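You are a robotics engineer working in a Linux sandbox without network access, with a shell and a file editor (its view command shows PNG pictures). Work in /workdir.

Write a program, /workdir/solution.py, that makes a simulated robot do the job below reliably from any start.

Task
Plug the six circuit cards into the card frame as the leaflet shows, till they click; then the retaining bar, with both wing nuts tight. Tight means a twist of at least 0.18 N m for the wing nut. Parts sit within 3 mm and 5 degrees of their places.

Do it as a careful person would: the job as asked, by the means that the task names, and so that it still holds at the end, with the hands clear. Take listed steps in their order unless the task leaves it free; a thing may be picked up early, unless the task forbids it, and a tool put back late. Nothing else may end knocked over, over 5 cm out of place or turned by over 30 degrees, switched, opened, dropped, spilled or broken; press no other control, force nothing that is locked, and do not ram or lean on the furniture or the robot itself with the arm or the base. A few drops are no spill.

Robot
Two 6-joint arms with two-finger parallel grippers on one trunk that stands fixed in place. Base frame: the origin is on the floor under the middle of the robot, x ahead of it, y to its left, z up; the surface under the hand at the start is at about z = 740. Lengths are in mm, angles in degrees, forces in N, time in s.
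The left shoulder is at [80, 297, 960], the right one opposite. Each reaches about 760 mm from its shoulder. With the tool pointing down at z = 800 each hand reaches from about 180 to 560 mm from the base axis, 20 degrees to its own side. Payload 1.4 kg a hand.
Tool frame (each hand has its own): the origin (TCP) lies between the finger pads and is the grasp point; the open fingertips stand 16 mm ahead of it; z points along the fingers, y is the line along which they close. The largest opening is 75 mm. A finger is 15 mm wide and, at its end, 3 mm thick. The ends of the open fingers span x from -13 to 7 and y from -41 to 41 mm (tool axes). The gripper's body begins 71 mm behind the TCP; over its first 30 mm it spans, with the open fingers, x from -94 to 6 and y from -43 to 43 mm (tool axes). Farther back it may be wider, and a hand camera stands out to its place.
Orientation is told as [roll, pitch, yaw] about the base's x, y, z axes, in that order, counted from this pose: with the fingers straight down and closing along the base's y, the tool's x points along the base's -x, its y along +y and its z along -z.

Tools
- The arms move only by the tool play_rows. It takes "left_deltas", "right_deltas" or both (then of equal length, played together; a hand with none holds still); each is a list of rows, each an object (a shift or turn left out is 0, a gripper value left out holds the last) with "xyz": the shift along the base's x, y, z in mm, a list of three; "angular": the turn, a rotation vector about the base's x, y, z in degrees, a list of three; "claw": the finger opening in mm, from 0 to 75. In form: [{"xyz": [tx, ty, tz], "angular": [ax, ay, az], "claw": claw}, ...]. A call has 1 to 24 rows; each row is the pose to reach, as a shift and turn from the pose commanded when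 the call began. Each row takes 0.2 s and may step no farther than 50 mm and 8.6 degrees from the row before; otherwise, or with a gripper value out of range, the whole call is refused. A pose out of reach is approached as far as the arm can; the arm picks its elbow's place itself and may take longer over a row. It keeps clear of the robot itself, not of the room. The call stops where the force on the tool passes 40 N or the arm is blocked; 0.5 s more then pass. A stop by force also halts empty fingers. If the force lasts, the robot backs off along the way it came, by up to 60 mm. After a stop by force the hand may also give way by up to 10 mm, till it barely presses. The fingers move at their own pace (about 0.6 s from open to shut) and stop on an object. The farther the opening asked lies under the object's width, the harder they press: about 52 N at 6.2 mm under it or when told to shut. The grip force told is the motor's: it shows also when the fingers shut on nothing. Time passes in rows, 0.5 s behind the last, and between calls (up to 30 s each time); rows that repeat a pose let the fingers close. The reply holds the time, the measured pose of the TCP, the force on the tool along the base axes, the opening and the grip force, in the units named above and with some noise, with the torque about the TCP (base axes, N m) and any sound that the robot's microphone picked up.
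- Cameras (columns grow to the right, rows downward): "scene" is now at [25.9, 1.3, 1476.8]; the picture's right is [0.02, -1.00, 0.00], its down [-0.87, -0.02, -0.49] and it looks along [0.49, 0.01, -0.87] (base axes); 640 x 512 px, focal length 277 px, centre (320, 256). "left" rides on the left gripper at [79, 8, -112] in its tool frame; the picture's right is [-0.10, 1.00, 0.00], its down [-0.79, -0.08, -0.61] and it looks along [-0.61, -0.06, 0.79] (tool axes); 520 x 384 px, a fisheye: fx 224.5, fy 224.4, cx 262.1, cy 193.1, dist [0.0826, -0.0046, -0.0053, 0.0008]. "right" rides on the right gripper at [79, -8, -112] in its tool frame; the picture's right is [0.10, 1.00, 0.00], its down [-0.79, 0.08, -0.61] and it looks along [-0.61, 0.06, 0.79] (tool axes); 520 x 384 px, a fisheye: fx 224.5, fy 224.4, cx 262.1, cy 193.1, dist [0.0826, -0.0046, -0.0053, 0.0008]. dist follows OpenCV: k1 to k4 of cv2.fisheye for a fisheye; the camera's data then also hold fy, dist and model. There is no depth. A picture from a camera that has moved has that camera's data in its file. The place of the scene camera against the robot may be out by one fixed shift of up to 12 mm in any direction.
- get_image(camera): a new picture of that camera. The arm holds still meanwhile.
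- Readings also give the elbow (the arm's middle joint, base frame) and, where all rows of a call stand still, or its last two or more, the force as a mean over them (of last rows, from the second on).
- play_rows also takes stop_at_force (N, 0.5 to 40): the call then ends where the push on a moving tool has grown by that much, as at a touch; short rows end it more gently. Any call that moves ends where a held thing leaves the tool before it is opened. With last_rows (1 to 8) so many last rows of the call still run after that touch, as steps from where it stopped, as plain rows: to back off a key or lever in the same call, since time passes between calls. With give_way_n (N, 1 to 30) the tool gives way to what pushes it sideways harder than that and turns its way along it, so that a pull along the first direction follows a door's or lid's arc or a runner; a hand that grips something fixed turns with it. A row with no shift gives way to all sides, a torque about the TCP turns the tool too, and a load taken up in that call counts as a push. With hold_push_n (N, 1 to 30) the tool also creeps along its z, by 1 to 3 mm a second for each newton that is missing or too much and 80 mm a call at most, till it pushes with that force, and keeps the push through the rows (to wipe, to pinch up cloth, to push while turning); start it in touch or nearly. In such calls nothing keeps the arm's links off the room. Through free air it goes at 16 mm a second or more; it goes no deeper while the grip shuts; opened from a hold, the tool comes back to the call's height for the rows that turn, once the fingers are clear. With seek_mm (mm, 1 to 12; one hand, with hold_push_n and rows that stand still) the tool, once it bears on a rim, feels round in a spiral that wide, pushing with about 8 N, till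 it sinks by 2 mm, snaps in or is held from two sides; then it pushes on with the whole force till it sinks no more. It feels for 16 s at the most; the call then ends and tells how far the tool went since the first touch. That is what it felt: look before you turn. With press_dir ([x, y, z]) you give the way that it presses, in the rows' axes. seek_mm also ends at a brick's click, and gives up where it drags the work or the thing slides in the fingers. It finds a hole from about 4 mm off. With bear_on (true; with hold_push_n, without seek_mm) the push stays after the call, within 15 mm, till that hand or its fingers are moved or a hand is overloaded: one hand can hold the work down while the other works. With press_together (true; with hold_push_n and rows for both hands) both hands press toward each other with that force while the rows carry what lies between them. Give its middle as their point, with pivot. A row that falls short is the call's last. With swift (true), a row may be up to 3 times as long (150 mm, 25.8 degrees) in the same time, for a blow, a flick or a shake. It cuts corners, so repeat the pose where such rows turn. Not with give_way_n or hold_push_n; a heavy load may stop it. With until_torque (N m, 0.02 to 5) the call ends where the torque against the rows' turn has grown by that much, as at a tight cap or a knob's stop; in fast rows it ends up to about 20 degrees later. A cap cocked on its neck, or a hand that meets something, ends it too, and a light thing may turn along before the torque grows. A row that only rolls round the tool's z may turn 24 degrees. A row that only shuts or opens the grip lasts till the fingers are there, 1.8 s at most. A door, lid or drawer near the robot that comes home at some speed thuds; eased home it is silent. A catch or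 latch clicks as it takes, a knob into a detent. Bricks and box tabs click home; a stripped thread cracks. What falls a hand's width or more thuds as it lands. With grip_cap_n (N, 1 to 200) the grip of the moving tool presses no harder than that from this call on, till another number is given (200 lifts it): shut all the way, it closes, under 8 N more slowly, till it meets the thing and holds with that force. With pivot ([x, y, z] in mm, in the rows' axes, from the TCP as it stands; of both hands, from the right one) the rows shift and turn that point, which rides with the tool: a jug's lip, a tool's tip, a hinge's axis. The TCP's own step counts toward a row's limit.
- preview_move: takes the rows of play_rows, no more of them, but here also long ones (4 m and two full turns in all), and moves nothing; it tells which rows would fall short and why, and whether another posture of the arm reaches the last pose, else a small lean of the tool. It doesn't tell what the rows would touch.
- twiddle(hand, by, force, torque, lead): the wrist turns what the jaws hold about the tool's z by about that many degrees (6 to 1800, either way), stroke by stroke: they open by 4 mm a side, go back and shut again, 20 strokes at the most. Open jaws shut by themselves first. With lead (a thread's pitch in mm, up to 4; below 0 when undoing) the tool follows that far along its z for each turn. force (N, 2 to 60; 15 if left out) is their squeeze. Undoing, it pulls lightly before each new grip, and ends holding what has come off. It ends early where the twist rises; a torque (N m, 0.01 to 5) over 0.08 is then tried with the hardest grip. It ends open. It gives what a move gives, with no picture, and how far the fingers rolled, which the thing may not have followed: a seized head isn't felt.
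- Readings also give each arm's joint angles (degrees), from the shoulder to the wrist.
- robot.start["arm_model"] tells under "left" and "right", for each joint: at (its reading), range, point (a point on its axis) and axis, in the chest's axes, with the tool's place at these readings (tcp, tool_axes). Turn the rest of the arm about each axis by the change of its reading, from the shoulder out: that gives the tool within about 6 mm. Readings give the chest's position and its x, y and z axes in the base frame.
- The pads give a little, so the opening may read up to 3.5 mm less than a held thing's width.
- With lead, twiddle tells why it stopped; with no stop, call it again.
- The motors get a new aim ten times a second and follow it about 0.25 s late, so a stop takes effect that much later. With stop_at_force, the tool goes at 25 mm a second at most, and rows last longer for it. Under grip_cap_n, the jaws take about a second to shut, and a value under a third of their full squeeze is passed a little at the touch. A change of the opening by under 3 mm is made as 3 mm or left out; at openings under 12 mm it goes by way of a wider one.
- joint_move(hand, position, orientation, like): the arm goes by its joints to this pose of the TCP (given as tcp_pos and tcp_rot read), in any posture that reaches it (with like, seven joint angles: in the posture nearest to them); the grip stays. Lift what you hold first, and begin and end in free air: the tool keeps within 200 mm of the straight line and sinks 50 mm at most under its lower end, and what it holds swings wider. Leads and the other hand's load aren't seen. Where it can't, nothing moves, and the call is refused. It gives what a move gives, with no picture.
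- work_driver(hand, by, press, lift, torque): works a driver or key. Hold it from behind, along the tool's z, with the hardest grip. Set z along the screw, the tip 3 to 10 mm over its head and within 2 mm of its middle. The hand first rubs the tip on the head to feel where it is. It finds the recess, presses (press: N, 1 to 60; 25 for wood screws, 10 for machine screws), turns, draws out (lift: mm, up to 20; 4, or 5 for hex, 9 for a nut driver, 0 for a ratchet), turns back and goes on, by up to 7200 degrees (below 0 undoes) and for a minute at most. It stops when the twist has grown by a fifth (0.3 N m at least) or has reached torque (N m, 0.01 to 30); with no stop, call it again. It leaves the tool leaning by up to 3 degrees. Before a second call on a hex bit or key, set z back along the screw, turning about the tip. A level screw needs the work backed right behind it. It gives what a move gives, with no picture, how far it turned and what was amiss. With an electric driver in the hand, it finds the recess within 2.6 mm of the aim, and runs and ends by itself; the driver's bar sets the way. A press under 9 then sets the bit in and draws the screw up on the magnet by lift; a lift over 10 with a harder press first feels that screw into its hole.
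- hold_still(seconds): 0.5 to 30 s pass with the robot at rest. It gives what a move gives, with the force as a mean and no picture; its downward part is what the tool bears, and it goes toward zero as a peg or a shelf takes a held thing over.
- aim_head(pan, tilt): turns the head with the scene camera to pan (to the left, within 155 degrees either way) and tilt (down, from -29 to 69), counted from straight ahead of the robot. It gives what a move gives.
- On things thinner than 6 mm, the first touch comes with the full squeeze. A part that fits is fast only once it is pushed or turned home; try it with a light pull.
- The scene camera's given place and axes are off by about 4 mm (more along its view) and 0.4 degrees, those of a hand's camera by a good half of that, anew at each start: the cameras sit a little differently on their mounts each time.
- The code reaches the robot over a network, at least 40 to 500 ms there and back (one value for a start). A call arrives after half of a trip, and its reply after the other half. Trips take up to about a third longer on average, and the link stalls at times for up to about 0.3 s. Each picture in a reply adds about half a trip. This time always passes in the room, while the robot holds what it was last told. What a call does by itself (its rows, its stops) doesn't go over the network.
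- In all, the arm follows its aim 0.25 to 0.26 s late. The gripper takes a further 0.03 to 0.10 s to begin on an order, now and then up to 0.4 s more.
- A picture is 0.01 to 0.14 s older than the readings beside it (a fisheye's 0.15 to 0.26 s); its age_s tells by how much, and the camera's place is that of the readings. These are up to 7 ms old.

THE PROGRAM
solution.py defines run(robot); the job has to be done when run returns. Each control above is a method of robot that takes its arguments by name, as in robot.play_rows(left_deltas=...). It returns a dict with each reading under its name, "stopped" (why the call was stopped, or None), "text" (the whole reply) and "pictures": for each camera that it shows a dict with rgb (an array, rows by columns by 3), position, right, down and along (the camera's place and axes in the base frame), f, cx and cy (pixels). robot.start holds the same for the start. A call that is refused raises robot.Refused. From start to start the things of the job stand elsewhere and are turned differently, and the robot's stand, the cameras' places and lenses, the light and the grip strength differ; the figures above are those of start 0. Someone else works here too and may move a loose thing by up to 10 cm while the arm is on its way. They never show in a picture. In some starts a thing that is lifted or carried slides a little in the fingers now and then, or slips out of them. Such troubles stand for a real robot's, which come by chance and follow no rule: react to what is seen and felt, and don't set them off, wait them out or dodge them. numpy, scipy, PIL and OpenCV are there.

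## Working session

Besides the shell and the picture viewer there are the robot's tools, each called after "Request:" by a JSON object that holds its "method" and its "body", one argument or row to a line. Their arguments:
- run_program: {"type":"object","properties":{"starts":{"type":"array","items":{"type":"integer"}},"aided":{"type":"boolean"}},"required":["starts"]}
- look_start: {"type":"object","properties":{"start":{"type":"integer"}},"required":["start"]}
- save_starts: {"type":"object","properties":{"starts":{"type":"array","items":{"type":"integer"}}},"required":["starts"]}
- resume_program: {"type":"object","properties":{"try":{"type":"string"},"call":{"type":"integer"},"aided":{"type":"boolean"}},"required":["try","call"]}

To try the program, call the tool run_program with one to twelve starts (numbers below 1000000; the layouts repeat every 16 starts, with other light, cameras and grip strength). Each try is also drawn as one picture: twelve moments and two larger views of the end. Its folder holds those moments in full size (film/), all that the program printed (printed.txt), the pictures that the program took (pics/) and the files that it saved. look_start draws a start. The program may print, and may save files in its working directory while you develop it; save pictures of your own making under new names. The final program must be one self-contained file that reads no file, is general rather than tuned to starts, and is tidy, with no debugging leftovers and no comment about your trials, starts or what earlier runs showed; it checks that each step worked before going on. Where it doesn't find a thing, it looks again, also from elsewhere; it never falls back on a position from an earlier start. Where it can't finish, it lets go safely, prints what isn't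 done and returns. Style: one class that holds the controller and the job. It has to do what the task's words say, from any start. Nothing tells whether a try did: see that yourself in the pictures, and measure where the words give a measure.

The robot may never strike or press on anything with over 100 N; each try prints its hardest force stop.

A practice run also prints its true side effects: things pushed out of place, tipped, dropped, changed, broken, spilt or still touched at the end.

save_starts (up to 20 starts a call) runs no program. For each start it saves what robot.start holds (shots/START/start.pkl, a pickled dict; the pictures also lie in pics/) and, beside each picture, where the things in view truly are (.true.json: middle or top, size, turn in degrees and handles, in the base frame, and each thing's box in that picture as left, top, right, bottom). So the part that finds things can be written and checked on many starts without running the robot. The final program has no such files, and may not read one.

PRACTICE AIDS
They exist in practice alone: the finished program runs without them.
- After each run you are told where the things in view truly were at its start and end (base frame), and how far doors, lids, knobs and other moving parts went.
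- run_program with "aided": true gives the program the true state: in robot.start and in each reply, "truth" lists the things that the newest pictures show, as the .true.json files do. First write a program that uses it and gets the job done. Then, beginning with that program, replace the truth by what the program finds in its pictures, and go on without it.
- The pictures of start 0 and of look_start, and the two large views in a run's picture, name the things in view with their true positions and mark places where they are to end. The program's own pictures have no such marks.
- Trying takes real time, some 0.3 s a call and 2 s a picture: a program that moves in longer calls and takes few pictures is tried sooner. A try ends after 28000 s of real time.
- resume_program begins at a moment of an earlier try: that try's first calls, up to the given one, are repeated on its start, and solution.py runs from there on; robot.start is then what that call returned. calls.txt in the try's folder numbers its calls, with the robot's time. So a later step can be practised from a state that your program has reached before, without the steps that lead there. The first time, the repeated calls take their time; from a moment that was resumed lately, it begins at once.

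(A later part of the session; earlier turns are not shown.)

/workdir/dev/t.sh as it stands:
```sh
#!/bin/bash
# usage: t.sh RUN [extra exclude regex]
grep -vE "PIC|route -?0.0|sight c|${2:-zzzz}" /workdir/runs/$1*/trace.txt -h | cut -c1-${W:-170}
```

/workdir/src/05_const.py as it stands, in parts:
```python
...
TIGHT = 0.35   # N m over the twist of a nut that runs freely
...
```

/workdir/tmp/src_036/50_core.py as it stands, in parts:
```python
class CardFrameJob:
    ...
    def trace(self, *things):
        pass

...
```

Request:
{"method": "run_program", "body": {
  "starts": [96,98,99,100,101,102,103,105,107,109,110,111],
  "aided": true
}}

```text
start 96: the program ran to its end; ended at 1335 s after 571 calls; force stops 0; side effects: none; picture: runs/037_start96/film.png
truly, at the start (base frame, mm): card frame middle [412.0, 32.0, 804.0], turned -55.0 degrees; retaining bar middle [398.0, -212.0, 765.0], turned -4.0 degrees; yellow circuit card middle [421.0, 290.0, 789.0], turned -88.0 degrees; blue circuit card middle [303.0, 237.0, 789.0], turned -88.0 degrees; red circuit card middle [423.0, 246.0, 789.0], turned 92.0 degrees; white circuit card middle [300.0, 337.0, 789.0], turned -88.0 degrees; green circuit card middle [420.0, 340.0, 789.0], turned -88.0 degrees; black circuit card middle [301.0, 287.0, 789.0], turned -88.0 degrees; wing nut middle [309.0, -161.0, 756.0], turned 174.0 degrees; wing nut middle [502.0, -302.0, 756.0], turned -125.0 degrees; slotted board middle [391.0, 292.0, 753.0], turned -88.0 degrees; clamp board middle [395.0, -247.0, 751.0], turned -94.0 degrees
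truly, at the end (base frame, mm): card frame middle [412.0, 32.0, 804.0], turned -55.0 degrees; retaining bar middle [412.0, 33.0, 853.0], turned -55.0 degrees; yellow circuit card middle [361.0, 105.0, 810.0], turned -55.0 degrees; blue circuit card middle [382.0, 76.0, 810.0], turned -55.0 degrees; red circuit card middle [403.0, 46.0, 810.0], turned -55.0 degrees; white circuit card middle [423.0, 16.0, 809.0], turned -55.0 degrees; green circuit card middle [444.0, -13.0, 809.0], turned -55.0 degrees; black circuit card middle [464.0, -43.0, 810.0], turned -55.0 degrees; wing nut middle [345.0, 129.0, 866.0], turned -169.0 degrees; wing nut middle [480.0, -64.0, 866.0], turned 75.0 degrees; putty tin middle [470.0, -475.0, 757.0], turned -100.0 degrees; slotted board middle [391.0, 292.0, 753.0], turned -88.0 degrees; clamp board middle [395.0, -247.0, 751.0], turned -94.0 degrees; record brush middle [565.0, -475.0, 759.0], turned -8.0 degrees
ALL DONE

start 98: the program ran to its end; ended at 1355 s after 613 calls; force stops 0; side effects: none; picture: runs/037_start98/film.png
truly, at the start (base frame, mm): card frame middle [442.0, 34.0, 804.0], turned -131.0 degrees; retaining bar middle [478.0, -201.0, 765.0], turned -5.0 degrees; yellow circuit card middle [521.0, 275.0, 789.0], turned -91.0 degrees; blue circuit card middle [400.0, 228.0, 789.0], turned -91.0 degrees; red circuit card middle [520.0, 230.0, 789.0], turned 89.0 degrees; white circuit card middle [402.0, 328.0, 789.0], turned -91.0 degrees; green circuit card middle [522.0, 325.0, 789.0], turned -91.0 degrees; black circuit card middle [401.0, 278.0, 789.0], turned -91.0 degrees; wing nut middle [517.0, -159.0, 756.0], turned -137.0 degrees; wing nut middle [334.0, -308.0,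 756.0], turned -123.0 degrees; clamp board middle [476.0, -235.0, 751.0], turned -95.0 degrees; putty tin middle [570.0, -475.0, 757.0], turned -100.0 degrees; slotted board middle [491.0, 278.0, 753.0], turned -91.0 degrees; record brush middle [665.0, -475.0, 759.0], turned -8.0 degrees
truly, at the end (base frame, mm): card frame middle [442.0, 34.0, 804.0], turned -131.0 degrees; retaining bar middle [441.0, 34.0, 853.0], turned 49.0 degrees; yellow circuit card middle [500.0, 100.0, 809.0], turned -131.0 degrees; blue circuit card middle [476.0, 73.0, 810.0], turned -131.0 degrees; red circuit card middle [453.0, 45.0, 809.0], turned -131.0 degrees; white circuit card middle [429.0, 18.0, 809.0], turned -131.0 degrees; green circuit card middle [405.0, -9.0, 809.0], turned -131.0 degrees; black circuit card middle [382.0, -36.0, 810.0], turned -131.0 degrees; wing nut middle [520.0, 122.0, 866.0], turned -156.0 degrees; wing nut middle [364.0, -56.0, 866.0], turned 84.0 degrees; slotted board middle [491.0, 278.0, 753.0], turned -91.0 degrees
ALL DONE

start 99: the program ran to its end; ended at 2074 s after 1027 calls; force stops 0; side effects: none; picture: runs/037_start99/film.png
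truly, at the start (base frame, mm): card frame middle [495.0, -63.0, 804.0], turned -50.0 degrees; retaining bar middle [496.0, -290.0, 765.0], turned -6.0 degrees; yellow circuit card middle [519.0, 184.0, 789.0], turned -87.0 degrees; blue circuit card middle [401.0, 128.0, 789.0], turned -87.0 degrees; red circuit card middle [521.0, 139.0, 789.0], turned 93.0 degrees; white circuit card middle [396.0, 228.0, 789.0], turned -87.0 degrees; green circuit card middle [516.0, 234.0, 789.0], turned -87.0 degrees; black circuit card middle [399.0, 178.0, 789.0], turned -87.0 degrees; wing nut middle [490.0, -210.0, 746.0], turned -1.0 degrees; wing nut middle [522.0, -402.0, 756.0], turned -1.0 degrees; clamp board middle [492.0, -325.0, 751.0], turned -96.0 degrees; slotted board middle [489.0, 185.0, 753.0], turned -87.0 degrees; putty tin middle [570.0, -575.0, 757.0], turned -100.0 degrees
truly, at the end (base frame, mm): card frame middle [495.0, -63.0, 804.0], turned -50.0 degrees; retaining bar middle [495.0, -64.0, 853.0], turned -50.0 degrees; yellow circuit card middle [439.0, 5.0, 810.0], turned -50.0 degrees; blue circuit card middle [462.0, -23.0, 810.0], turned -50.0 degrees; red circuit card middle [485.0, -50.0, 809.0], turned -50.0 degrees; white circuit card middle [508.0, -78.0, 810.0], turned -50.0 degrees; green circuit card middle [531.0, -106.0, 809.0], turned -50.0 degrees; black circuit card middle [554.0, -133.0, 810.0], turned -50.0 degrees; wing nut middle [419.0, 27.0, 866.0], turned -96.0 degrees; wing nut middle [571.0, -153.0, 866.0], turned 58.0 degrees; clamp board middle [492.0, -324.0, 751.0], turned -96.0 degrees
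ALL DONE

start 100: the program ran to its end; ended at 1430 s after 614 calls; force stops 0; side effects: none; picture: runs/037_start100/film.png
truly, at the start (base frame, mm): card frame middle [402.0, -33.0, 804.0], turned 83.0 degrees; retaining bar middle [475.0, -241.0, 765.0], turned 3.0 degrees; yellow circuit card middle [531.0, 221.0, 789.0], turned -91.0 degrees; blue circuit card middle [410.0, 173.0, 789.0], turned -91.0 degrees; red circuit card middle [530.0, 176.0, 789.0], turned 89.0 degrees; white circuit card middle [413.0, 273.0, 789.0], turned -91.0 degrees; green circuit card middle [533.0, 271.0, 789.0], turned -91.0 degrees; black circuit card middle [411.0, 223.0, 789.0], turned -91.0 degrees; wing nut middle [366.0, -297.0, 756.0], turned 19.0 degrees; wing nut middle [457.0, -317.0, 756.0], turned -3.0 degrees; slotted board middle [501.0, 224.0, 753.0], turned -91.0 degrees; clamp board middle [477.0, -276.0, 751.0], turned -87.0 degrees
truly, at the end (base frame, mm): card frame middle [402.0, -33.0, 804.0], turned 83.0 degrees; retaining bar middle [402.0, -33.0, 853.0], turned 83.0 degrees; yellow circuit card middle [390.0, -121.0, 810.0], turned 83.0 degrees; blue circuit card middle [395.0, -85.0, 809.0], turned 83.0 degrees; red circuit card middle [399.0, -49.0, 810.0], turned 83.0 degrees; white circuit card middle [404.0, -14.0, 810.0], turned 83.0 degrees; green circuit card middle [408.0, 22.0, 810.0], turned 83.0 degrees; black circuit card middle [413.0, 58.0, 809.0], turned 83.0 degrees; wing nut middle [416.0, 84.0, 866.0], turned -88.0 degrees; wing nut middle [386.0, -150.0, 866.0], turned 65.0 degrees; clamp board middle [477.0, -276.0, 751.0], turned -87.0 degrees; putty tin middle [570.0, -525.0, 757.0], turned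 -100.0 degrees
ALL DONE

start 101: the program ran to its end; ended at 887 s after 424 calls; force stops 0; side effects: none; picture: runs/037_start101/film.png
truly, at the start (base frame, mm): card frame middle [304.0, 74.0, 804.0], turned -33.0 degrees; retaining bar middle [350.0, -126.0, 765.0], turned -4.0 degrees; yellow circuit card middle [346.0, 316.0, 789.0], turned -89.0 degrees; blue circuit card middle [228.0, 263.0, 789.0], turned -89.0 degrees; red circuit card middle [347.0, 271.0, 789.0], turned 91.0 degrees; white circuit card middle [225.0, 363.0, 789.0], turned -89.0 degrees; green circuit card middle [345.0, 366.0, 789.0], turned -89.0 degrees; black circuit card middle [226.0, 313.0, 789.0], turned -89.0 degrees; wing nut middle [187.0, -162.0, 749.0], turned 33.0 degrees; wing nut middle [269.0, -230.0, 756.0], turned 70.0 degrees; slotted board middle [316.0, 318.0, 753.0], turned -89.0 degrees; clamp board middle [348.0, -161.0, 751.0], turned -94.0 degrees; control unit leaflet middle [648.0, 72.0, 873.0], turned -94.0 degrees
truly, at the end (base frame, mm): card frame middle [318.0, 59.0, 804.0], turned -32.0 degrees; retaining bar middle [318.0, 59.0, 853.0], turned -32.0 degrees; yellow circuit card middle [244.0, 106.0, 810.0], turned -32.0 degrees; blue circuit card middle [274.0, 87.0, 810.0], turned -32.0 degrees; red circuit card middle [305.0, 68.0, 809.0], turned -32.0 degrees; white circuit card middle [335.0, 49.0, 810.0], turned -32.0 degrees; green circuit card middle [366.0, 29.0, 810.0], turned -32.0 degrees; black circuit card middle [396.0, 10.0, 810.0], turned -32.0 degrees; wing nut middle [187.0, -162.0, 749.0], turned 33.0 degrees; wing nut middle [219.0, 122.0, 866.0], turned 33.0 degrees; slotted board middle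 [316.0, 318.0, 753.0], turned -89.0 degrees; putty tin middle [420.0, -425.0, 757.0], turned -100.0 degrees; clamp board middle [348.0, -161.0, 751.0], turned -94.0 degrees; record brush middle [515.0, -425.0, 759.0], turned -8.0 degrees; wooden case middle [525.0, -590.0, 755.0], turned -90.0 degrees; control unit leaflet middle [648.0, 72.0, 873.0], turned -94.0 degrees
Traceback (most recent call last):
  File "solution.py", line 2131, in run
    main(job)
    ~~~~^^^^^
  File "solution.py", line 2137, in main
    j.work(); print('ALL DONE')
    ~~~~~~^^
  File "solution.py", line 2076, in work
    self.persist(*steps[0])
    ~~~~~~~~~~~~^^^^^^^^^^^
  File "solution.py", line 2064, in persist
    raise RuntimeError(f'the {name} will not go in its place')
RuntimeError: the second wing nut will not go in its place

start 102: the program ran to its end; ended at 1292 s after 583 calls; force stops 0; side effects: none; picture: runs/037_start102/film.png
truly, at the start (base frame, mm): card frame middle [395.0, 10.0, 804.0], turned 162.0 degrees; retaining bar middle [367.0, -281.0, 765.0], turned 6.0 degrees; yellow circuit card middle [416.0, 236.0, 789.0], turned -92.0 degrees; blue circuit card middle [294.0, 190.0, 789.0], turned -92.0 degrees; red circuit card middle [414.0, 191.0, 789.0], turned 88.0 degrees; white circuit card middle [298.0, 290.0, 789.0], turned -92.0 degrees; green circuit card middle [418.0, 286.0, 789.0], turned -92.0 degrees; black circuit card middle [296.0, 240.0, 789.0], turned -92.0 degrees; wing nut middle [475.0, -330.0, 756.0], turned 104.0 degrees; wing nut middle [303.0, -244.0, 756.0], turned 85.0 degrees; slotted board middle [386.0, 239.0, 753.0], turned -92.0 degrees; clamp board middle [370.0, -316.0, 751.0], turned -84.0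 degrees; control unit leaflet middle [676.0, -66.0, 873.0], turned -85.0 degrees
truly, at the end (base frame, mm): card frame middle [395.0, 10.0, 804.0], turned 162.0 degrees; retaining bar middle [394.0, 10.0, 853.0], turned -18.0 degrees; yellow circuit card middle [479.0, -18.0, 810.0], turned 162.0 degrees; blue circuit card middle [445.0, -7.0, 810.0], turned 162.0 degrees; red circuit card middle [410.0, 4.0, 810.0], turned 161.0 degrees; white circuit card middle [376.0, 16.0, 810.0], turned 162.0 degrees; green circuit card middle [342.0, 27.0, 809.0], turned 161.0 degrees; black circuit card middle [308.0, 39.0, 809.0], turned 162.0 degrees; wing nut middle [283.0, 47.0, 866.0], turned 99.0 degrees; wing nut middle [507.0, -28.0, 866.0], turned 73.0 degrees; clamp board middle [370.0, -316.0, 751.0], turned -84.0 degrees; putty tin middle [470.0, -525.0, 757.0], turned -100.0 degrees; slotted board middle [386.0, 239.0, 753.0], turned -92.0 degrees; record brush middle [565.0, -525.0, 759.0], turned -8.0 degrees
ALL DONE

start 103: the program ran to its end; ended at 1648 s after 675 calls; force stops 0; side effects: none; picture: runs/037_start103/film.png
truly, at the start (base frame, mm): card frame middle [462.0, -70.0, 804.0], turned 97.0 degrees; retaining bar middle [492.0, -286.0, 765.0], turned -1.0 degrees; yellow circuit card middle [523.0, 176.0, 789.0], turned -95.0 degrees; blue circuit card middle [399.0, 136.0, 789.0], turned -95.0 degrees; red circuit card middle [519.0, 132.0, 789.0], turned 85.0 degrees; white circuit card middle [407.0, 236.0, 789.0], turned -95.0 degrees; green circuit card middle [527.0, 226.0, 789.0], turned -95.0 degrees; black circuit card middle [403.0, 186.0, 789.0], turned -95.0 degrees; wing nut middle [519.0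, -326.0, 756.0], turned -13.0 degrees; wing nut middle [344.0, -352.0, 756.0], turned 160.0 degrees; clamp board middle [491.0, -321.0, 751.0], turned -91.0 degrees; slotted board middle [493.0, 181.0, 753.0], turned -95.0 degrees
truly, at the end (base frame, mm): card frame middle [462.0, -70.0, 804.0], turned 97.0 degrees; retaining bar middle [462.0, -70.0, 853.0], turned 97.0 degrees; yellow circuit card middle [472.0, -159.0, 810.0], turned 97.0 degrees; blue circuit card middle [468.0, -123.0, 810.0], turned 97.0 degrees; red circuit card middle [463.0, -87.0, 810.0], turned 97.0 degrees; white circuit card middle [459.0, -51.0, 810.0], turned 97.0 degrees; green circuit card middle [454.0, -16.0, 810.0], turned 97.0 degrees; black circuit card middle [450.0, 20.0, 809.0], turned 97.0 degrees; wing nut middle [447.0, 47.0, 866.0], turned -96.0 degrees; wing nut middle [476.0, -188.0, 866.0], turned 65.0 degrees; clamp board middle [491.0, -321.0, 751.0], turned -91.0 degrees
ALL DONE

start 105: the program ran to its end; ended at 1207 s after 571 calls; force stops 0; side effects: none; picture: runs/037_start105/film.png
truly, at the start (base frame, mm): card frame middle [452.0, 140.0, 804.0], turned -175.0 degrees; retaining bar middle [490.0, -135.0, 765.0], turned 0.0 degrees; yellow circuit card middle [527.0, 319.0, 789.0], turned -92.0 degrees; blue circuit card middle [405.0, 273.0, 789.0], turned -92.0 degrees; red circuit card middle [525.0, 275.0, 789.0], turned 88.0 degrees; white circuit card middle [408.0, 373.0, 789.0], turned -92.0 degrees; green circuit card middle [528.0, 369.0, 789.0], turned -92.0 degrees; black circuit card middle [407.0, 323.0, 789.0], turned -92.0 degrees; wing nut middle [329.0, -181.0, 749.0], turned 137.0 degrees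; wing nut middle [432.0, -79.0, 749.0], turned -40.0 degrees; slotted board middle [497.0, 323.0, 753.0], turned -92.0 degrees; clamp board middle [490.0, -170.0, 751.0], turned -90.0 degrees
truly, at the end (base frame, mm): card frame middle [452.0, 140.0, 804.0], turned -175.0 degrees; retaining bar middle [453.0, 139.0, 853.0], turned 5.0 degrees; yellow circuit card middle [541.0, 147.0, 810.0], turned -175.0 degrees; blue circuit card middle [505.0, 144.0, 810.0], turned -175.0 degrees; red circuit card middle [469.0, 141.0, 810.0], turned -175.0 degrees; white circuit card middle [433.0, 138.0, 809.0], turned -175.0 degrees; green circuit card middle [397.0, 134.0, 810.0], turned -175.0 degrees; black circuit card middle [361.0, 131.0, 810.0], turned -175.0 degrees; wing nut middle [335.0, 129.0, 866.0], turned 15.0 degrees; wing nut middle [570.0, 150.0, 866.0], turned 27.0 degrees; slotted board middle [497.0, 323.0, 753.0], turned -92.0 degrees
ALL DONE

start 107: the program ran to its end; ended at 1339 s after 664 calls; force stops 0; side effects: none; picture: runs/037_start107/film.png
truly, at the start (base frame, mm): card frame middle [527.0, -30.0, 804.0], turned -9.0 degrees; retaining bar middle [517.0, -281.0, 765.0], turned 6.0 degrees; yellow circuit card middle [562.0, 170.0, 789.0], turned -85.0 degrees; blue circuit card middle [447.0, 109.0, 789.0], turned -85.0 degrees; red circuit card middle [566.0, 126.0, 789.0], turned 95.0 degrees; white circuit card middle [438.0, 209.0, 789.0], turned -85.0 degrees; green circuit card middle [558.0, 220.0, 789.0], turned -85.0 degrees; black circuit card middle [443.0, 159.0, 789.0], turned -85.0 degrees; wing nut middle [491.0, -387.0, 756.0], turned -146.0 degrees; wing nut middle [518.0, -237.0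, 756.0], turned -97.0 degrees; slotted board middle [532.0, 170.0, 753.0], turned -85.0 degrees; clamp board middle [521.0, -316.0, 751.0], turned -84.0 degrees
truly, at the end (base frame, mm): card frame middle [498.0, -28.0, 804.0], turned -11.0 degrees; retaining bar middle [499.0, -28.0, 853.0], turned -11.0 degrees; yellow circuit card middle [412.0, -11.0, 809.0], turned -11.0 degrees; blue circuit card middle [448.0, -18.0, 809.0], turned -11.0 degrees; red circuit card middle [483.0, -25.0, 810.0], turned -11.0 degrees; white circuit card middle [518.0, -32.0, 810.0], turned -11.0 degrees; green circuit card middle [553.0, -39.0, 810.0], turned -12.0 degrees; black circuit card middle [589.0, -46.0, 809.0], turned -11.0 degrees; wing nut middle [614.0, -51.0, 866.0], turned 67.0 degrees; wing nut middle [383.0, -5.0, 866.0], turned -96.0 degrees; clamp board middle [521.0, -316.0, 751.0], turned -84.0 degrees
ALL DONE

start 109: the program ran to its end; ended at 1315 s after 609 calls; force stops 0; side effects: none; picture: runs/037_start109/film.png
truly, at the start (base frame, mm): card frame middle [469.0, 80.0, 804.0], turned -27.0 degrees; retaining bar middle [473.0, -172.0, 765.0], turned -2.0 degrees; yellow circuit card middle [527.0, 304.0, 789.0], turned -90.0 degrees; blue circuit card middle [407.0, 254.0, 789.0], turned -90.0 degrees; red circuit card middle [527.0, 260.0, 789.0], turned 90.0 degrees; white circuit card middle [407.0, 354.0, 789.0], turned -90.0 degrees; green circuit card middle [527.0, 354.0, 789.0], turned -90.0 degrees; black circuit card middle [407.0, 304.0, 789.0], turned -90.0 degrees; wing nut middle [419.0, -221.0, 756.0], turned 14.0 degrees; wing nut middle [512.0, -221.0, 756.0], turned 126.0 degrees; slotted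 board middle [497.0, 307.0, 753.0], turned -90.0 degrees; clamp board middle [471.0, -207.0, 751.0], turned -92.0 degrees
truly, at the end (base frame, mm): card frame middle [469.0, 80.0, 804.0], turned -27.0 degrees; retaining bar middle [470.0, 80.0, 853.0], turned -27.0 degrees; yellow circuit card middle [390.0, 121.0, 810.0], turned -27.0 degrees; blue circuit card middle [423.0, 105.0, 810.0], turned -27.0 degrees; red circuit card middle [455.0, 88.0, 809.0], turned -27.0 degrees; white circuit card middle [487.0, 72.0, 810.0], turned -27.0 degrees; green circuit card middle [519.0, 56.0, 810.0], turned -27.0 degrees; black circuit card middle [551.0, 40.0, 810.0], turned -27.0 degrees; wing nut middle [364.0, 134.0, 866.0], turned 104.0 degrees; wing nut middle [575.0, 28.0, 866.0], turned 73.0 degrees; slotted board middle [497.0, 307.0, 753.0], turned -90.0 degrees
ALL DONE

start 110: the program ran to its end; ended at 1648 s after 744 calls; force stops 0; side effects: none; picture: runs/037_start110/film.png
truly, at the start (base frame, mm): card frame middle [469.0, -125.0, 804.0], turned -9.0 degrees; retaining bar middle [482.0, -310.0, 765.0], turned -5.0 degrees; yellow circuit card middle [506.0, 96.0, 789.0], turned -94.0 degrees; blue circuit card middle [383.0, 55.0, 789.0], turned -94.0 degrees; red circuit card middle [503.0, 52.0, 789.0], turned 86.0 degrees; white circuit card middle [390.0, 155.0, 789.0], turned -94.0 degrees; green circuit card middle [509.0, 146.0, 789.0], turned -94.0 degrees; black circuit card middle [386.0, 105.0, 789.0], turned -94.0 degrees; wing nut middle [497.0, -424.0, 756.0], turned -111.0 degrees; wing nut middle [548.0, -391.0, 756.0], turned 27.0 degrees; clamp board middle [479.0, -345.0, 751.0], turned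 -95.0 degrees; putty tin middle [570.0, -625.0, 757.0], turned -100.0 degrees; slotted board middle [476.0, 101.0, 753.0], turned -94.0 degrees
truly, at the end (base frame, mm): card frame middle [469.0, -125.0, 804.0], turned -9.0 degrees; retaining bar middle [470.0, -125.0, 853.0], turned -9.0 degrees; yellow circuit card middle [382.0, -111.0, 809.0], turned -9.0 degrees; blue circuit card middle [418.0, -116.0, 809.0], turned -9.0 degrees; red circuit card middle [453.0, -122.0, 810.0], turned -9.0 degrees; white circuit card middle [489.0, -127.0, 810.0], turned -9.0 degrees; green circuit card middle [524.0, -133.0, 809.0], turned -9.0 degrees; black circuit card middle [560.0, -138.0, 810.0], turned -9.0 degrees; wing nut middle [352.0, -106.0, 866.0], turned 67.0 degrees; wing nut middle [586.0, -142.0, 866.0], turned 61.0 degrees; clamp board middle [479.0, -345.0, 751.0], turned -95.0 degrees
ALL DONE

start 111: the program ran to its end; ended at 1116 s after 518 calls; force stops 0; side effects: none; picture: runs/037_start111/film.png
truly, at the start (base frame, mm): card frame middle [427.0, 31.0, 804.0], turned -70.0 degrees; retaining bar middle [446.0, -214.0, 765.0], turned 3.0 degrees; yellow circuit card middle [464.0, 289.0, 789.0], turned -91.0 degrees; blue circuit card middle [343.0, 240.0, 789.0], turned -91.0 degrees; red circuit card middle [463.0, 244.0, 789.0], turned 89.0 degrees; white circuit card middle [345.0, 340.0, 789.0], turned -91.0 degrees; green circuit card middle [465.0, 339.0, 789.0], turned -91.0 degrees; black circuit card middle [344.0, 290.0, 789.0], turned -91.0 degrees; wing nut middle [350.0, -173.0, 756.0], turned 168.0 degrees; wing nut middle [306.0, -308.0, 756.0], turned 59.0 degrees; slotted board middle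 [434.0, 292.0, 753.0], turned -91.0 degrees; clamp board middle [448.0, -249.0, 751.0], turned -87.0 degrees
truly, at the end (base frame, mm): card frame middle [427.0, 31.0, 804.0], turned -70.0 degrees; retaining bar middle [427.0, 30.0, 853.0], turned 110.0 degrees; yellow circuit card middle [398.0, 114.0, 810.0], turned -70.0 degrees; blue circuit card middle [410.0, 80.0, 809.0], turned -70.0 degrees; red circuit card middle [422.0, 46.0, 810.0], turned -70.0 degrees; white circuit card middle [434.0, 12.0, 809.0], turned -70.0 degrees; green circuit card middle [447.0, -22.0, 810.0], turned -70.0 degrees; black circuit card middle [459.0, -55.0, 810.0], turned -70.0 degrees; wing nut middle [388.0, 142.0, 866.0], turned 92.0 degrees; wing nut middle [468.0, -80.0, 866.0], turned 75.0 degrees; slotted board middle [434.0, 292.0, 753.0], turned -91.0 degrees; putty tin middle [520.0, -475.0, 757.0], turned -100.0 degrees; clamp board middle [448.0, -249.0, 751.0], turned -87.0 degrees
ALL DONE
```

```bash
cd /workdir; cat > dev/s.sh <<'E'
#!/bin/bash
# usage: s.sh RUN : setbacks per start
for d in /workdir/runs/$1*; do echo "== $(basename $d) $(grep -h 'END wall' $d/trace.txt) tight: $(grep -h TIGHT $d/trace.txt | awk '{printf "%d/%s ",$4,$5}')"; grep -hE "LOST|SETBACK|PUT BACK|STOPPED|regain|thud|crack|cut$|refus" $d/trace.txt | cut -c1-${W:-120} | uniq -f2 | head -${N:-8}; done
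E
chmod +x dev/s.sh; dev/s.sh 037; W=170 dev/t.sh 037_start101 "sight|route" | sed -n '/before second/,$p' | head -20
```

```text
== 037_start100 614 1430s END wall 1692 cpu 65 tight: 2211/0.38 2211/0.37 
== 037_start101 424 887s END wall 1006 cpu 41 tight: 2224/0.42 
424 887s SETBACK RuntimeError('the second wing nut lies out of reach')
== 037_start102 583 1292s END wall 1448 cpu 53 tight: 2230/0.38 2214/0.41 
== 037_start103 675 1648s END wall 1834 cpu 69 tight: 2206/0.39 2206/0.42 
66 170s SETBACK RuntimeError('the yellow card does not go home')
74 190s STOPPED stopped in row 9 (left hand): the arm was blocked; the commanded pose is now the measured one
74 190s cut
== 037_start105 571 1207s END wall 1427 cpu 51 tight: 2226/0.38 2206/0.40 
432 891s STOPPED stopped in row 1 (right hand): the held thing left the tool; the commanded pose is now the measured one
435 896s LOST LookupError('the second wing nut is not between the fingers')
== 037_start107 664 1339s END wall 1564 cpu 55 tight: 2207/0.38 2221/0.43 
186 368s STOPPED stopped in row 9 (left hand): the arm was blocked; the commanded pose is now the measured one
186 368s cut
211 418s SETBACK RuntimeError('the black card does not go home')
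223 440s STOPPED stopped in row 9 (left hand): the arm was blocked; the commanded pose is now the measured one
223 440s cut
== 037_start109 609 1315s END wall 1496 cpu 51 tight: 2211/0.36 2211/0.39 
== 037_start110 744 1647s END wall 1885 cpu 64 tight: 2210/0.41 2230/0.36 
55 128s SETBACK RuntimeError('the blue card does not go home')
118 276s SETBACK RuntimeError('the white card does not go home')
126 292s PUT BACK
== 037_start111 518 1116s END wall 1313 cpu 48 tight: 2210/0.38 2206/0.37 
== 037_start96 571 1334s END wall 1617 cpu 48 tight: 2211/0.40 2207/0.36 
== 037_start98 613 1355s END wall 1622 cpu 59 tight: 2207/0.36 2206/0.37 
59 139s SETBACK RuntimeError('the blue card does not go home')
== 037_start99 1027 2074s END wall 2376 cpu 116 tight: 2206/0.37 2234/0.42 
120 249s STOPPED stopped in row 9 (left hand): the arm was blocked; the commanded pose is now the measured one
120 249s cut
151 312s SETBACK RuntimeError('the green card does not go home')
157 324s PUT BACK
195 402s SETBACK RuntimeError('the green card does not go home')
201 414s PUT BACK
242 501s STOPPED stopped in row 9 (left hand): the arm was blocked; the commanded pose is now the measured one
242 501s cut
424 887s SAVE before second wing nut 424 wall 1004 cpu 39
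424 887s plan namespace(cost=np.float64(2.0531452361175466), hand='right', lean=5, first=np.int64(130), sweep=180)
424 887s SETBACK RuntimeError('the second wing nut lies out of reach')
424 887s plan namespace(cost=np.float64(2.1947583713558814), hand='right', lean=5, first=np.int64(120), sweep=180)
424 887s SETBACK RuntimeError('the second wing nut lies out of reach')
424 887s plan namespace(cost=np.float64(2.8882019266963046), hand='right', lean=10, first=np.int64(130), sweep=180)
424 887s SETBACK RuntimeError('the second wing nut lies out of reach')
424 887s plan namespace(cost=np.float64(2.285499563150478), hand='right', lean=5, first=np.int64(140), sweep=180)
424 887s SETBACK RuntimeError('the second wing nut lies out of reach')
424 887s plan namespace(cost=np.float64(3.678060223391659), hand='right', lean=10, first=np.int64(130), sweep=180)
424 887s SETBACK RuntimeError('the second wing nut lies out of reach')
424 887s plan namespace(cost=np.float64(2.488880934184917), hand='right', lean=5, first=np.int64(130), sweep=180)
424 887s SETBACK RuntimeError('the second wing nut lies out of reach')
Traceback (most recent call last):
  File "solution.py", line 2131, in run
    main(job)
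    ~~~~^^^^^
  File "solution.py", line 2137, in main
    j.work(); print('ALL DONE')
    ~~~~~~^^
```

```bash
cd /workdir; f(){ W=150 dev/t.sh $1 "sight|route|TEXT stopped" | awk -v a=$2 -v b=$3 '$1>=a && $1<=b' ; echo; }; f 037_start103 52 76; f 037_start110 48 55; f 037_start110 110 126; f 037_start98 52 59
```

```text
52 134s width 51.10
54 137s TRUTH yellow circuit card (522.0, 182.0, 819.0, 85.0, 4)
54 137s refit yellow q0.67 n137 [-0.94 -0.76 0.01 -0.73 0.96 -0.33]
54 137s refit yellow q0.67 n135 [-1.36 -0.93 0.1 -0.86 1.47 -0.59]
54 137s in hand [ 0.41 -0.2 -0.17 -0.3 -0.96 0.74]
57 147s TRUTH yellow circuit card (469.0, -156.0, 859.0, 97.0, 3)
57 147s refit yellow q0.74 n203 [ 0.48 -0.04 0.12 -0.07 -0.3 -0.09]
58 151s miss [[-0.79 -0.26 -0.16] [-0.79 -0.25 -0.09]] [-0.08 -0.05 0.12 -0.12 -0.06 -0.05]
59 151s TRUTH yellow circuit card (471.0, -159.0, 852.0, 97.0, 1)
59 151s refit yellow q0.76 n203 [ 0.08 0.04 -0.03 0.03 -0.05 -0.03]
59 151s miss [[-1.09 -0.87 0.52] [-1.11 -0.7 0.48]] [-0.08 -0.05 0.12 -0.12 -0.06 -0.05]
60 155s miss [[-0.7 1.36 0.39] [-0.7 1.42 0.64]] [ 0.07 -0.05 0.35 -0.6 0.06 0.1 ]
61 158s miss [[-0.24 -0.64 2.95] [-0.26 -0.47 2.9 ]] [-0.04 -0.07 0.75 -0.61 0.07 0.07]
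62 158s TRUTH yellow circuit card (472.0, -159.0, 855.0, 97.0, 1)
62 158s refit yellow q0.75 n203 [ 0.11 0.02 -0.01 0.04 -0.06 0.03]
62 158s miss [[ 0.12 -0.44 3.1 ] [ 0.12 -0.37 2.98]] [-0.04 -0.07 0.75 -0.61 0.07 0.07]
64 162s refit yellow q0.75 n203 [-0.1 -0. 0. 0.01 0.06 -0.02]
64 162s miss [[-0.82 0.06 0.94] [-0.87 0.49 0.89]] [ 0.02 0.39 -0.61 0.22 0.25 0.27]
65 166s lowered [-2.57 -0.09 10.32 -0.07 0.55 0.09] [2.7, -1.0, 3.8]
66 170s SETBACK RuntimeError('the yellow card does not go home')
68 172s TRUTH yellow circuit card (471.0, -159.0, 882.0, 97.0, 1)
68 172s refit yellow q0.67 n203 [ 0.22 0.09 -0.02 0.09 -0.19 0.1 ]
68 172s refit yellow q0.69 n203 [ 0.18 0.07 -0.06 0.03 -0.37 0.43]
69 176s miss [[-1.53 -0.05 0.38] [-1.54 -0.01 0.45]] [-0.12 0.24 -0.31 0. -0.07 -0.06]
70 179s miss [[-0.67 -0.45 1.54] [-0.67 -0.43 1.99]] [ 0.05 -0.25 0.87 -0.65 0.3 -0.15]
71 179s TRUTH yellow circuit card (472.0, -158.0, 853.0, 97.0, 1)
71 179s refit yellow q0.75 n203 [-0.15 -0. 0.01 -0.02 0.1 -0.06]
71 179s miss [[-0.19 0.28 1.22] [-0.18 0.24 1.64]] [ 0.05 -0.25 0.87 -0.65 0.3 -0.15]
72 182s lowered [-1.18 -0.16 6.17 0.16 0.32 0.17] [0.9, 0.2, 3.7]
73 186s lowered [-1.77 0.84 20.67 0.17 1.06 0.21] [-1.9, 3.0, 7.6]
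74 190s STOPPED stopped in row 9 (left hand): the arm was blocked; the commanded pose is now the measured one
74 190s TEXT heard: snap
74 190s cut
74 190s pushed True [-1.8, 0.3, 2.9]

50 114s TRUTH blue circuit card (414.0, -116.0, 877.0, -9.0, 1)
50 114s refit blue q0.75 n203 [ 0.24 -0.16 -0.26 -0.18 -0.21 0.16]
51 118s miss [[-0.89 1.47 3.17] [-0.62 1.43 3.05]] [ 0.07 0.83 -0.86 0.23 0.14 0.25]
52 120s miss [[-0.03 0.24 -0.03] [-0.29 0.28 0.12]] [ 0.01 -0.39 0.81 -0.66 -0.03 -0.21]
53 120s TRUTH blue circuit card (418.0, -116.0, 853.0, -9.0, 1)
53 120s refit blue q0.68 n176 [-0.05 0.51 0.03 0.25 0.13 0.1 ]
53 120s refit blue q0.72 n179 [ 1. 0.59 0.29 0.4 -1. 0.11]
53 120s miss [[0.42 0.75 0.37] [0.09 0.79 0.74]] [ 0.01 -0.39 0.81 -0.66 -0.03 -0.21]
54 124s lowered [ 1.05 -0.92 10.11 -0.35 -0.3 -0.33] [1.5, -3.4, 3.3]
55 128s SETBACK RuntimeError('the blue card does not go home')

110 256s miss [[-2.29 0.02 -1.97] [-2.01 -0.02 -1.94]] [ 0. -0.18 0.18 -0.45 0.42 -0.07]
111 259s miss [[-1.2 1.54 -4.3 ] [-1.29 1.55 -3.93]] [ 0. -0.2 -0.36 0.09 -0.02 -0.09]
112 262s miss [[-0.26 0.77 -3.65] [-0.12 0.75 -3.4 ]] [ 0.01 -0.09 -0.62 0.64 -0.01 0.18]
114 265s TRUTH white circuit card (491.0, -127.0, 851.0, -10.0, 1)
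114 265s refit white q0.54 n159 [ 0.36 -0. 0.01 0.04 -0.16 0.06]
114 265s refit white q0.54 n159 [ 0.75 -0.03 -0.01 0.11 -0.34 0.39]
114 265s miss [[1.36 0.36 1.17] [1.39 0.36 1.17]] [ 0.07 -0. 0.27 -0.27 0.1 0.05]
115 269s miss [[ 0.27 -0.18 -1.62] [-0.08 -0.13 -1.84]] [ 0.02 -0.13 -0.12 0.2 -0.03 -0.33]
116 269s TRUTH white circuit card (489.0, -128.0, 848.0, -10.0, 1)
116 269s refit white q0.54 n156 [ 0.18 0. -0.03 0.04 -0.09 0.02]
116 269s refit white q0.54 n157 [ 0.41 0.05 -0.06 0.13 -0.2 0.22]
116 269s miss [[ 0.33 -0.41 -1.79] [ 0. -0.36 -1.96]] [ 0.02 -0.13 -0.12 0.2 -0.03 -0.33]
117 272s lowered [ 0.63 0.99 11.03 0.39 -0.63 0.52] [-0.8, -0.8, 3.9]
118 276s SETBACK RuntimeError('the white card does not go home')
120 278s TRUTH white circuit card (486.0, -129.0, 879.0, -10.0, 0)
120 278s refit white q0.60 n205 [-0.69 0.25 -0.06 0.24 0.45 -0.01]
120 278s refit white q0.59 n205 [-0.82 0.32 -0.1 0.45 0.9 0.22]
121 281s miss [[ 0.37 1.06 -1.61] [ 0.32 1.07 -1.26]] [ 0.04 -0.18 0.07 -0.04 -0.12 0.11]
122 281s TRUTH white circuit card (492.0, -125.0, 849.0, -10.0, 1)
122 281s refit white q0.53 n158 [ 0.24 -0.14 -0.01 -0.09 -0.07 0.07]
122 281s refit white q0.52 n159 [ 0.38 -0.23 -0.09 -0.16 0.15 0.29]
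122 281s miss [[ 2.33 2.11 -1.22] [ 2.07 2.15 -1.01]] [ 0.04 -0.18 0.07 -0.04 -0.12 0.11]
123 285s miss [[0.42 0.44 0.85] [0.36 0.45 0.9 ]] [ 0.06 -0.05 0.34 -0.33 0.02 0. ]
124 285s refit white q0.51 n157 [ 0.2 0.01 0.01 0. -0.05 0.06]
124 285s refit white q0.53 n157 [ 7.64 -0.27 4.19 -0.38 -11.75 0.37]
124 285s miss [[0.58 0.36 0.63] [0.45 0.38 0.69]] [ 0.06 -0.05 0.34 -0.33 0.02 0. ]
125 288s lowered [ 4.14 -1.86 13.02 -0.44 -1.17 0.35] [0.3, -1.3, 5.6]
126 292s SETBACK RuntimeError('the white card does not go home')
126 292s PUT BACK

52 122s miss [[ 0.05 1.11 -0.24] [-0.02 1.02 -0.39]] [ 0.08 0.04 -0.14 0.05 -0.05 0.17]
53 122s TRUTH blue circuit card (477.0, 74.0, 852.0, -131.0, 0)
53 122s refit blue q0.70 n205 [-0.01 0. -0.11 0.03 0.04 -0.03]
53 122s refit blue q0.70 n205 [ 0.05 0.03 -0.62 0.07 0.15 -0.08]
53 122s miss [[ 0.48 1.48 -0.63] [ 0.45 1.44 -0.7 ]] [ 0.08 0.04 -0.14 0.05 -0.05 0.17]
54 125s miss [[-0.52 -0.09 0.37] [-0.63 -0.22 0.31]] [-0.11 0.1 -0.12 0.01 -0.1 0.03]
55 125s refit blue q0.74 n205 [-0.03 -0.05 0.12 -0.04 0.14 0.07]
55 125s miss [[-0.8 -0.09 0.55] [-0.9 -0.2 0.41]] [-0.11 0.1 -0.12 0.01 -0.1 0.03]
56 128s lowered [ 0.55 1.8 7.41 0.49 0.31 -0.01] [-0.2, -0.1, 3.6]
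57 132s lowered [-2.03 1.35 30.68 0.81 1.6 -0.28] [-2.4, -1.6, 12.0]
59 139s SETBACK RuntimeError('the blue card does not go home')
```

```bash
cd /workdir; f(){ W=150 dev/t.sh $1 "sight|route|TEXT stopped|miss" | awk -v a=$2 -v b=$3 '$1>=a && $1<=b' ; echo; }; f 037_start107 182 190;  f 037_start107 205 226; f 037_start99 116 124;  f 037_start99 143 157; grep -h " grip " runs/037_start{99,107,110,103,98}/trace.txt | cut -c1-100
```

```text
183 358s TRUTH green circuit card (553.0, -38.0, 853.0, -12.0, 1)
183 358s refit green q0.72 n159 [-0. 0.01 0.03 0.04 0. -0.02]
184 361s lowered [ 0.01 -0.2 5.54 -0.13 -0.19 -0.18] [1.4, -1.1, 5.0]
185 365s lowered [-0.05 -0.05 19.12 -0.4 -0.56 -0.23] [-1.5, -1.2, 6.8]
186 368s STOPPED stopped in row 9 (left hand): the arm was blocked; the commanded pose is now the measured one
186 368s TEXT heard: snap
186 368s cut
186 368s pushed True [-0.6, -0.8, 4.5]
189 370s TRUTH green circuit card (553.0, -39.0, 810.0, -11.0, 0)
189 370s refit green q0.60 n79 [-0.09 -0.13 -0.08 -0.09 -0. 0.04]
189 370s refit green q0.71 n72 [-4.23 -0.89 0.52 -0.46 2.7 0.2 ]
189 370s end [-3.95 -1.23 1.21 -0.66 2.29 0.02]

207 405s TRUTH black circuit card (589.0, -46.0, 850.0, -11.0, 2)
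207 405s refit black q0.73 n164 [ 0.02 0.06 -0.03 -0.01 -0.01 0.06]
208 408s lowered [ 1.07 0.02 8.2 0.05 -0.33 -0.06] [-1.5, -0.2, 3.5]
209 411s lowered [ 0.5 -0.15 26.8 -0.03 -0.82 -0.01] [-3.4, 0.6, 9.0]
211 418s SETBACK RuntimeError('the black card does not go home')
213 420s TRUTH black circuit card (588.0, -45.0, 883.0, -11.0, 2)
213 420s refit black q0.80 n210 [-0.3 -0.03 0.05 -0.03 0.2 -0.03]
215 422s TRUTH black circuit card (589.0, -46.0, 849.0, -11.0, 1)
215 422s refit black q0.73 n161 [0.02 0.04 0.01 0.02 0.01 0.03]
218 428s refit black q0.74 n162 [-0.19 -0.11 -0.04 -0.09 0.11 0.1 ]
220 431s TRUTH black circuit card (589.0, -45.0, 852.0, -11.0, 2)
220 431s refit black q0.74 n164 [-0.16 -0.06 0.03 -0.07 0.14 0.11]
221 434s lowered [ 1.46 0.09 9.04 -0.15 -0.65 0.05] [-0.9, -2.6, 4.6]
222 437s lowered [-0.01 0.12 22.3 -0. -0.71 -0.11] [-4.1, 0.5, 7.3]
223 440s STOPPED stopped in row 9 (left hand): the arm was blocked; the commanded pose is now the measured one
223 440s TEXT heard: snap
223 440s cut
223 440s pushed True [-2.7, 1.7, 4.2]
226 443s TRUTH black circuit card (589.0, -46.0, 809.0, -11.0, 1)
226 443s refit black q0.63 n69 [ 0.03 -0.07 0.11 0.02 0.05 -0.02]
226 443s refit black q0.79 n53 [-10.49 1.05 1.57 0.83 8.18 0.05]
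226 443s end [-10.29 0.73 2.13 0.78 7.62 0.5 ]

117 239s refit white q0.57 n164 [-0.04 0.07 -0.05 0.05 0.03 -0.11]
117 239s refit white q0.58 n161 [-2.82 0.15 -0.9 0.17 3.57 -0.12]
118 242s lowered [ 0.15 -0.25 5.91 0.04 -0.38 -0.09] [1.9, -1.7, 3.0]
119 246s lowered [ 0.88 -0.43 22.32 -0.07 -1.08 -0.04] [-1.8, 1.2, 7.7]
120 249s STOPPED stopped in row 9 (left hand): the arm was blocked; the commanded pose is now the measured one
120 249s TEXT heard: snap
120 249s cut
120 249s pushed True [0.4, -0.5, 3.1]
123 251s TRUTH white circuit card (508.0, -78.0, 810.0, -50.0, 1)
123 251s refit white q0.40 n80 [ 0.24 0.03 0.44 -0.01 0.06 0.02]
123 251s refit white q0.47 n85 [-9.66 0.01 -0.16 0.02 8.6 -0.04]
123 251s end [ 0.67 -0.19 0.08 -0.33 -0.54 -0.2 ]

145 295s TRUTH green circuit card (532.0, -107.0, 849.0, -50.0, 1)
145 295s refit green q0.70 n159 [ 0.05 -0.04 0.01 -0.02 -0.01 0.02]
145 295s refit green q0.70 n160 [ 0.08 -0.06 -0.03 -0.01 0.03 0.11]
147 299s TRUTH green circuit card (531.0, -105.0, 854.0, -50.0, 1)
147 299s refit green q0.72 n163 [ 0.03 -0.01 -0. -0.01 -0.01 0.03]
148 302s lowered [ 1.69 0.2 9.88 0.11 -0.85 -0.17] [-1.1, 0.0, 2.2]
149 305s lowered [ 1.83 -0.58 25.96 -0.04 -1.24 0.2 ] [-4.4, 2.7, 8.5]
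151 312s SETBACK RuntimeError('the green card does not go home')
153 314s TRUTH green circuit card (531.0, -104.0, 882.0, -50.0, 1)
153 314s refit green q0.73 n206 [-0.23 0.02 -0. 0.02 0.14 -0.03]
155 317s TRUTH green circuit card (532.0, -105.0, 851.0, -50.0, 1)
155 317s refit green q0.72 n161 [-0.19 0.03 -0.01 0.02 0.14 0.03]
155 317s refit green q0.72 n162 [-0.58 0.14 -0.14 0.15 0.78 -0.09]
156 320s lowered [ 2.33 -0.06 10.62 0.14 -0.73 -0.07] [2.5, -1.5, 3.5]
157 324s SETBACK RuntimeError('the green card does not go home')
157 324s PUT BACK

17 46s grip yellow 1.50 ('left', 0, 15) None
37 84s grip blue 2.00 ('left', 0, 20) None
56 119s grip red 13.60 ('left', 0, -10) (array([ 50., -90.]), np.float64(0.0))
78 164s grip red 3.00 ('left', 0, 30) None
99 203s grip white 4.21 ('left', 0, 35) None
125 255s grip green 9.37 ('left', 0, 40) None
170 351s grip green 11.43 ('left', 0, 40) None
214 443s grip green 14.06 ('left', 0, 40) None
251 513s grip black 18.58 ('left', 0, 0) (array([-50., -90.]), np.float64(180.0))
270 548s grip black 11.39 ('right', 0, 45) None
302 625s grip bar 9.17 right 150.00 0
48 104s grip yellow 2.50 ('left', 0, 25) None
73 151s grip blue 1.50 ('left', 0, 15) None
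93 189s grip red 15.02 ('left', 0, -5) (array([ 50., -90.]), np.float64(0.0))
126 251s grip red 2.50 ('left', 0, 25) None
147 289s grip white 3.00 ('left', 0, 30) None
168 328s grip green 5.50 ('left', 0, 35) None
191 373s grip black 7.58 ('left', 0, 45) None
228 446s grip bar 1.50 right 165.00 0
16 47s grip yellow 2.50 ('left', 0, 25) None
37 88s grip blue 3.00 ('left', 0, 30) None
66 149s grip red 5.50 ('right', 0, 35) None
94 218s grip white 10.62 ('left', 0, 45) None
139 321s grip white 11.94 ('left', 180, -10) (array([ 50., -90.]), np.float64(180.0))
162 372s grip white 4.40 ('right', 0, 15) None
185 426s grip green 12.50 ('left', 180, 0) (array([ 50., -90.]), np.float64(180.0))
210 480s grip green 3.50 ('right', 0, 15) None
235 541s grip black 14.50 ('left', 0, -5) (array([-50., -90.]), np.float64(180.0))
259 593s grip black 5.00 ('right', 0, 30) None
282 646s grip bar 0.50 right 175.00 0
17 52s grip yellow 14.52 ('left', 0, 5) (array([ 0., 30.]), np.float64(180.0))
45 117s grip yellow 4.50 ('left', 180, 45) None
79 197s grip blue 14.00 ('left', 0, -5) (array([ 50., -90.]), np.float64(180.0))
109 268s grip blue 5.00 ('right', 0, 30) None
136 341s grip red 4.21 ('left', 180, 35) None
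161 405s grip white 3.12 ('left', 180, 25) None
185 464s grip green 3.43 ('left', 180, 20) None
207 516s grip black 3.26 ('left', 180, 15) None
230 569s grip bar 1.00 right 170.00 0
17 49s grip yellow 2.34 ('left', 0, -10) None
40 97s grip blue 2.45 ('left', 0, -10) None
70 159s grip red 2.80 ('left', 0, -10) None
94 214s grip white 4.79 ('left', 0, 0) None
117 263s grip green 4.97 ('left', 180, 0) None
139 311s grip black 4.76 ('left', 180, 0) None
159 352s grip bar 1.00 right 170.00 180
```

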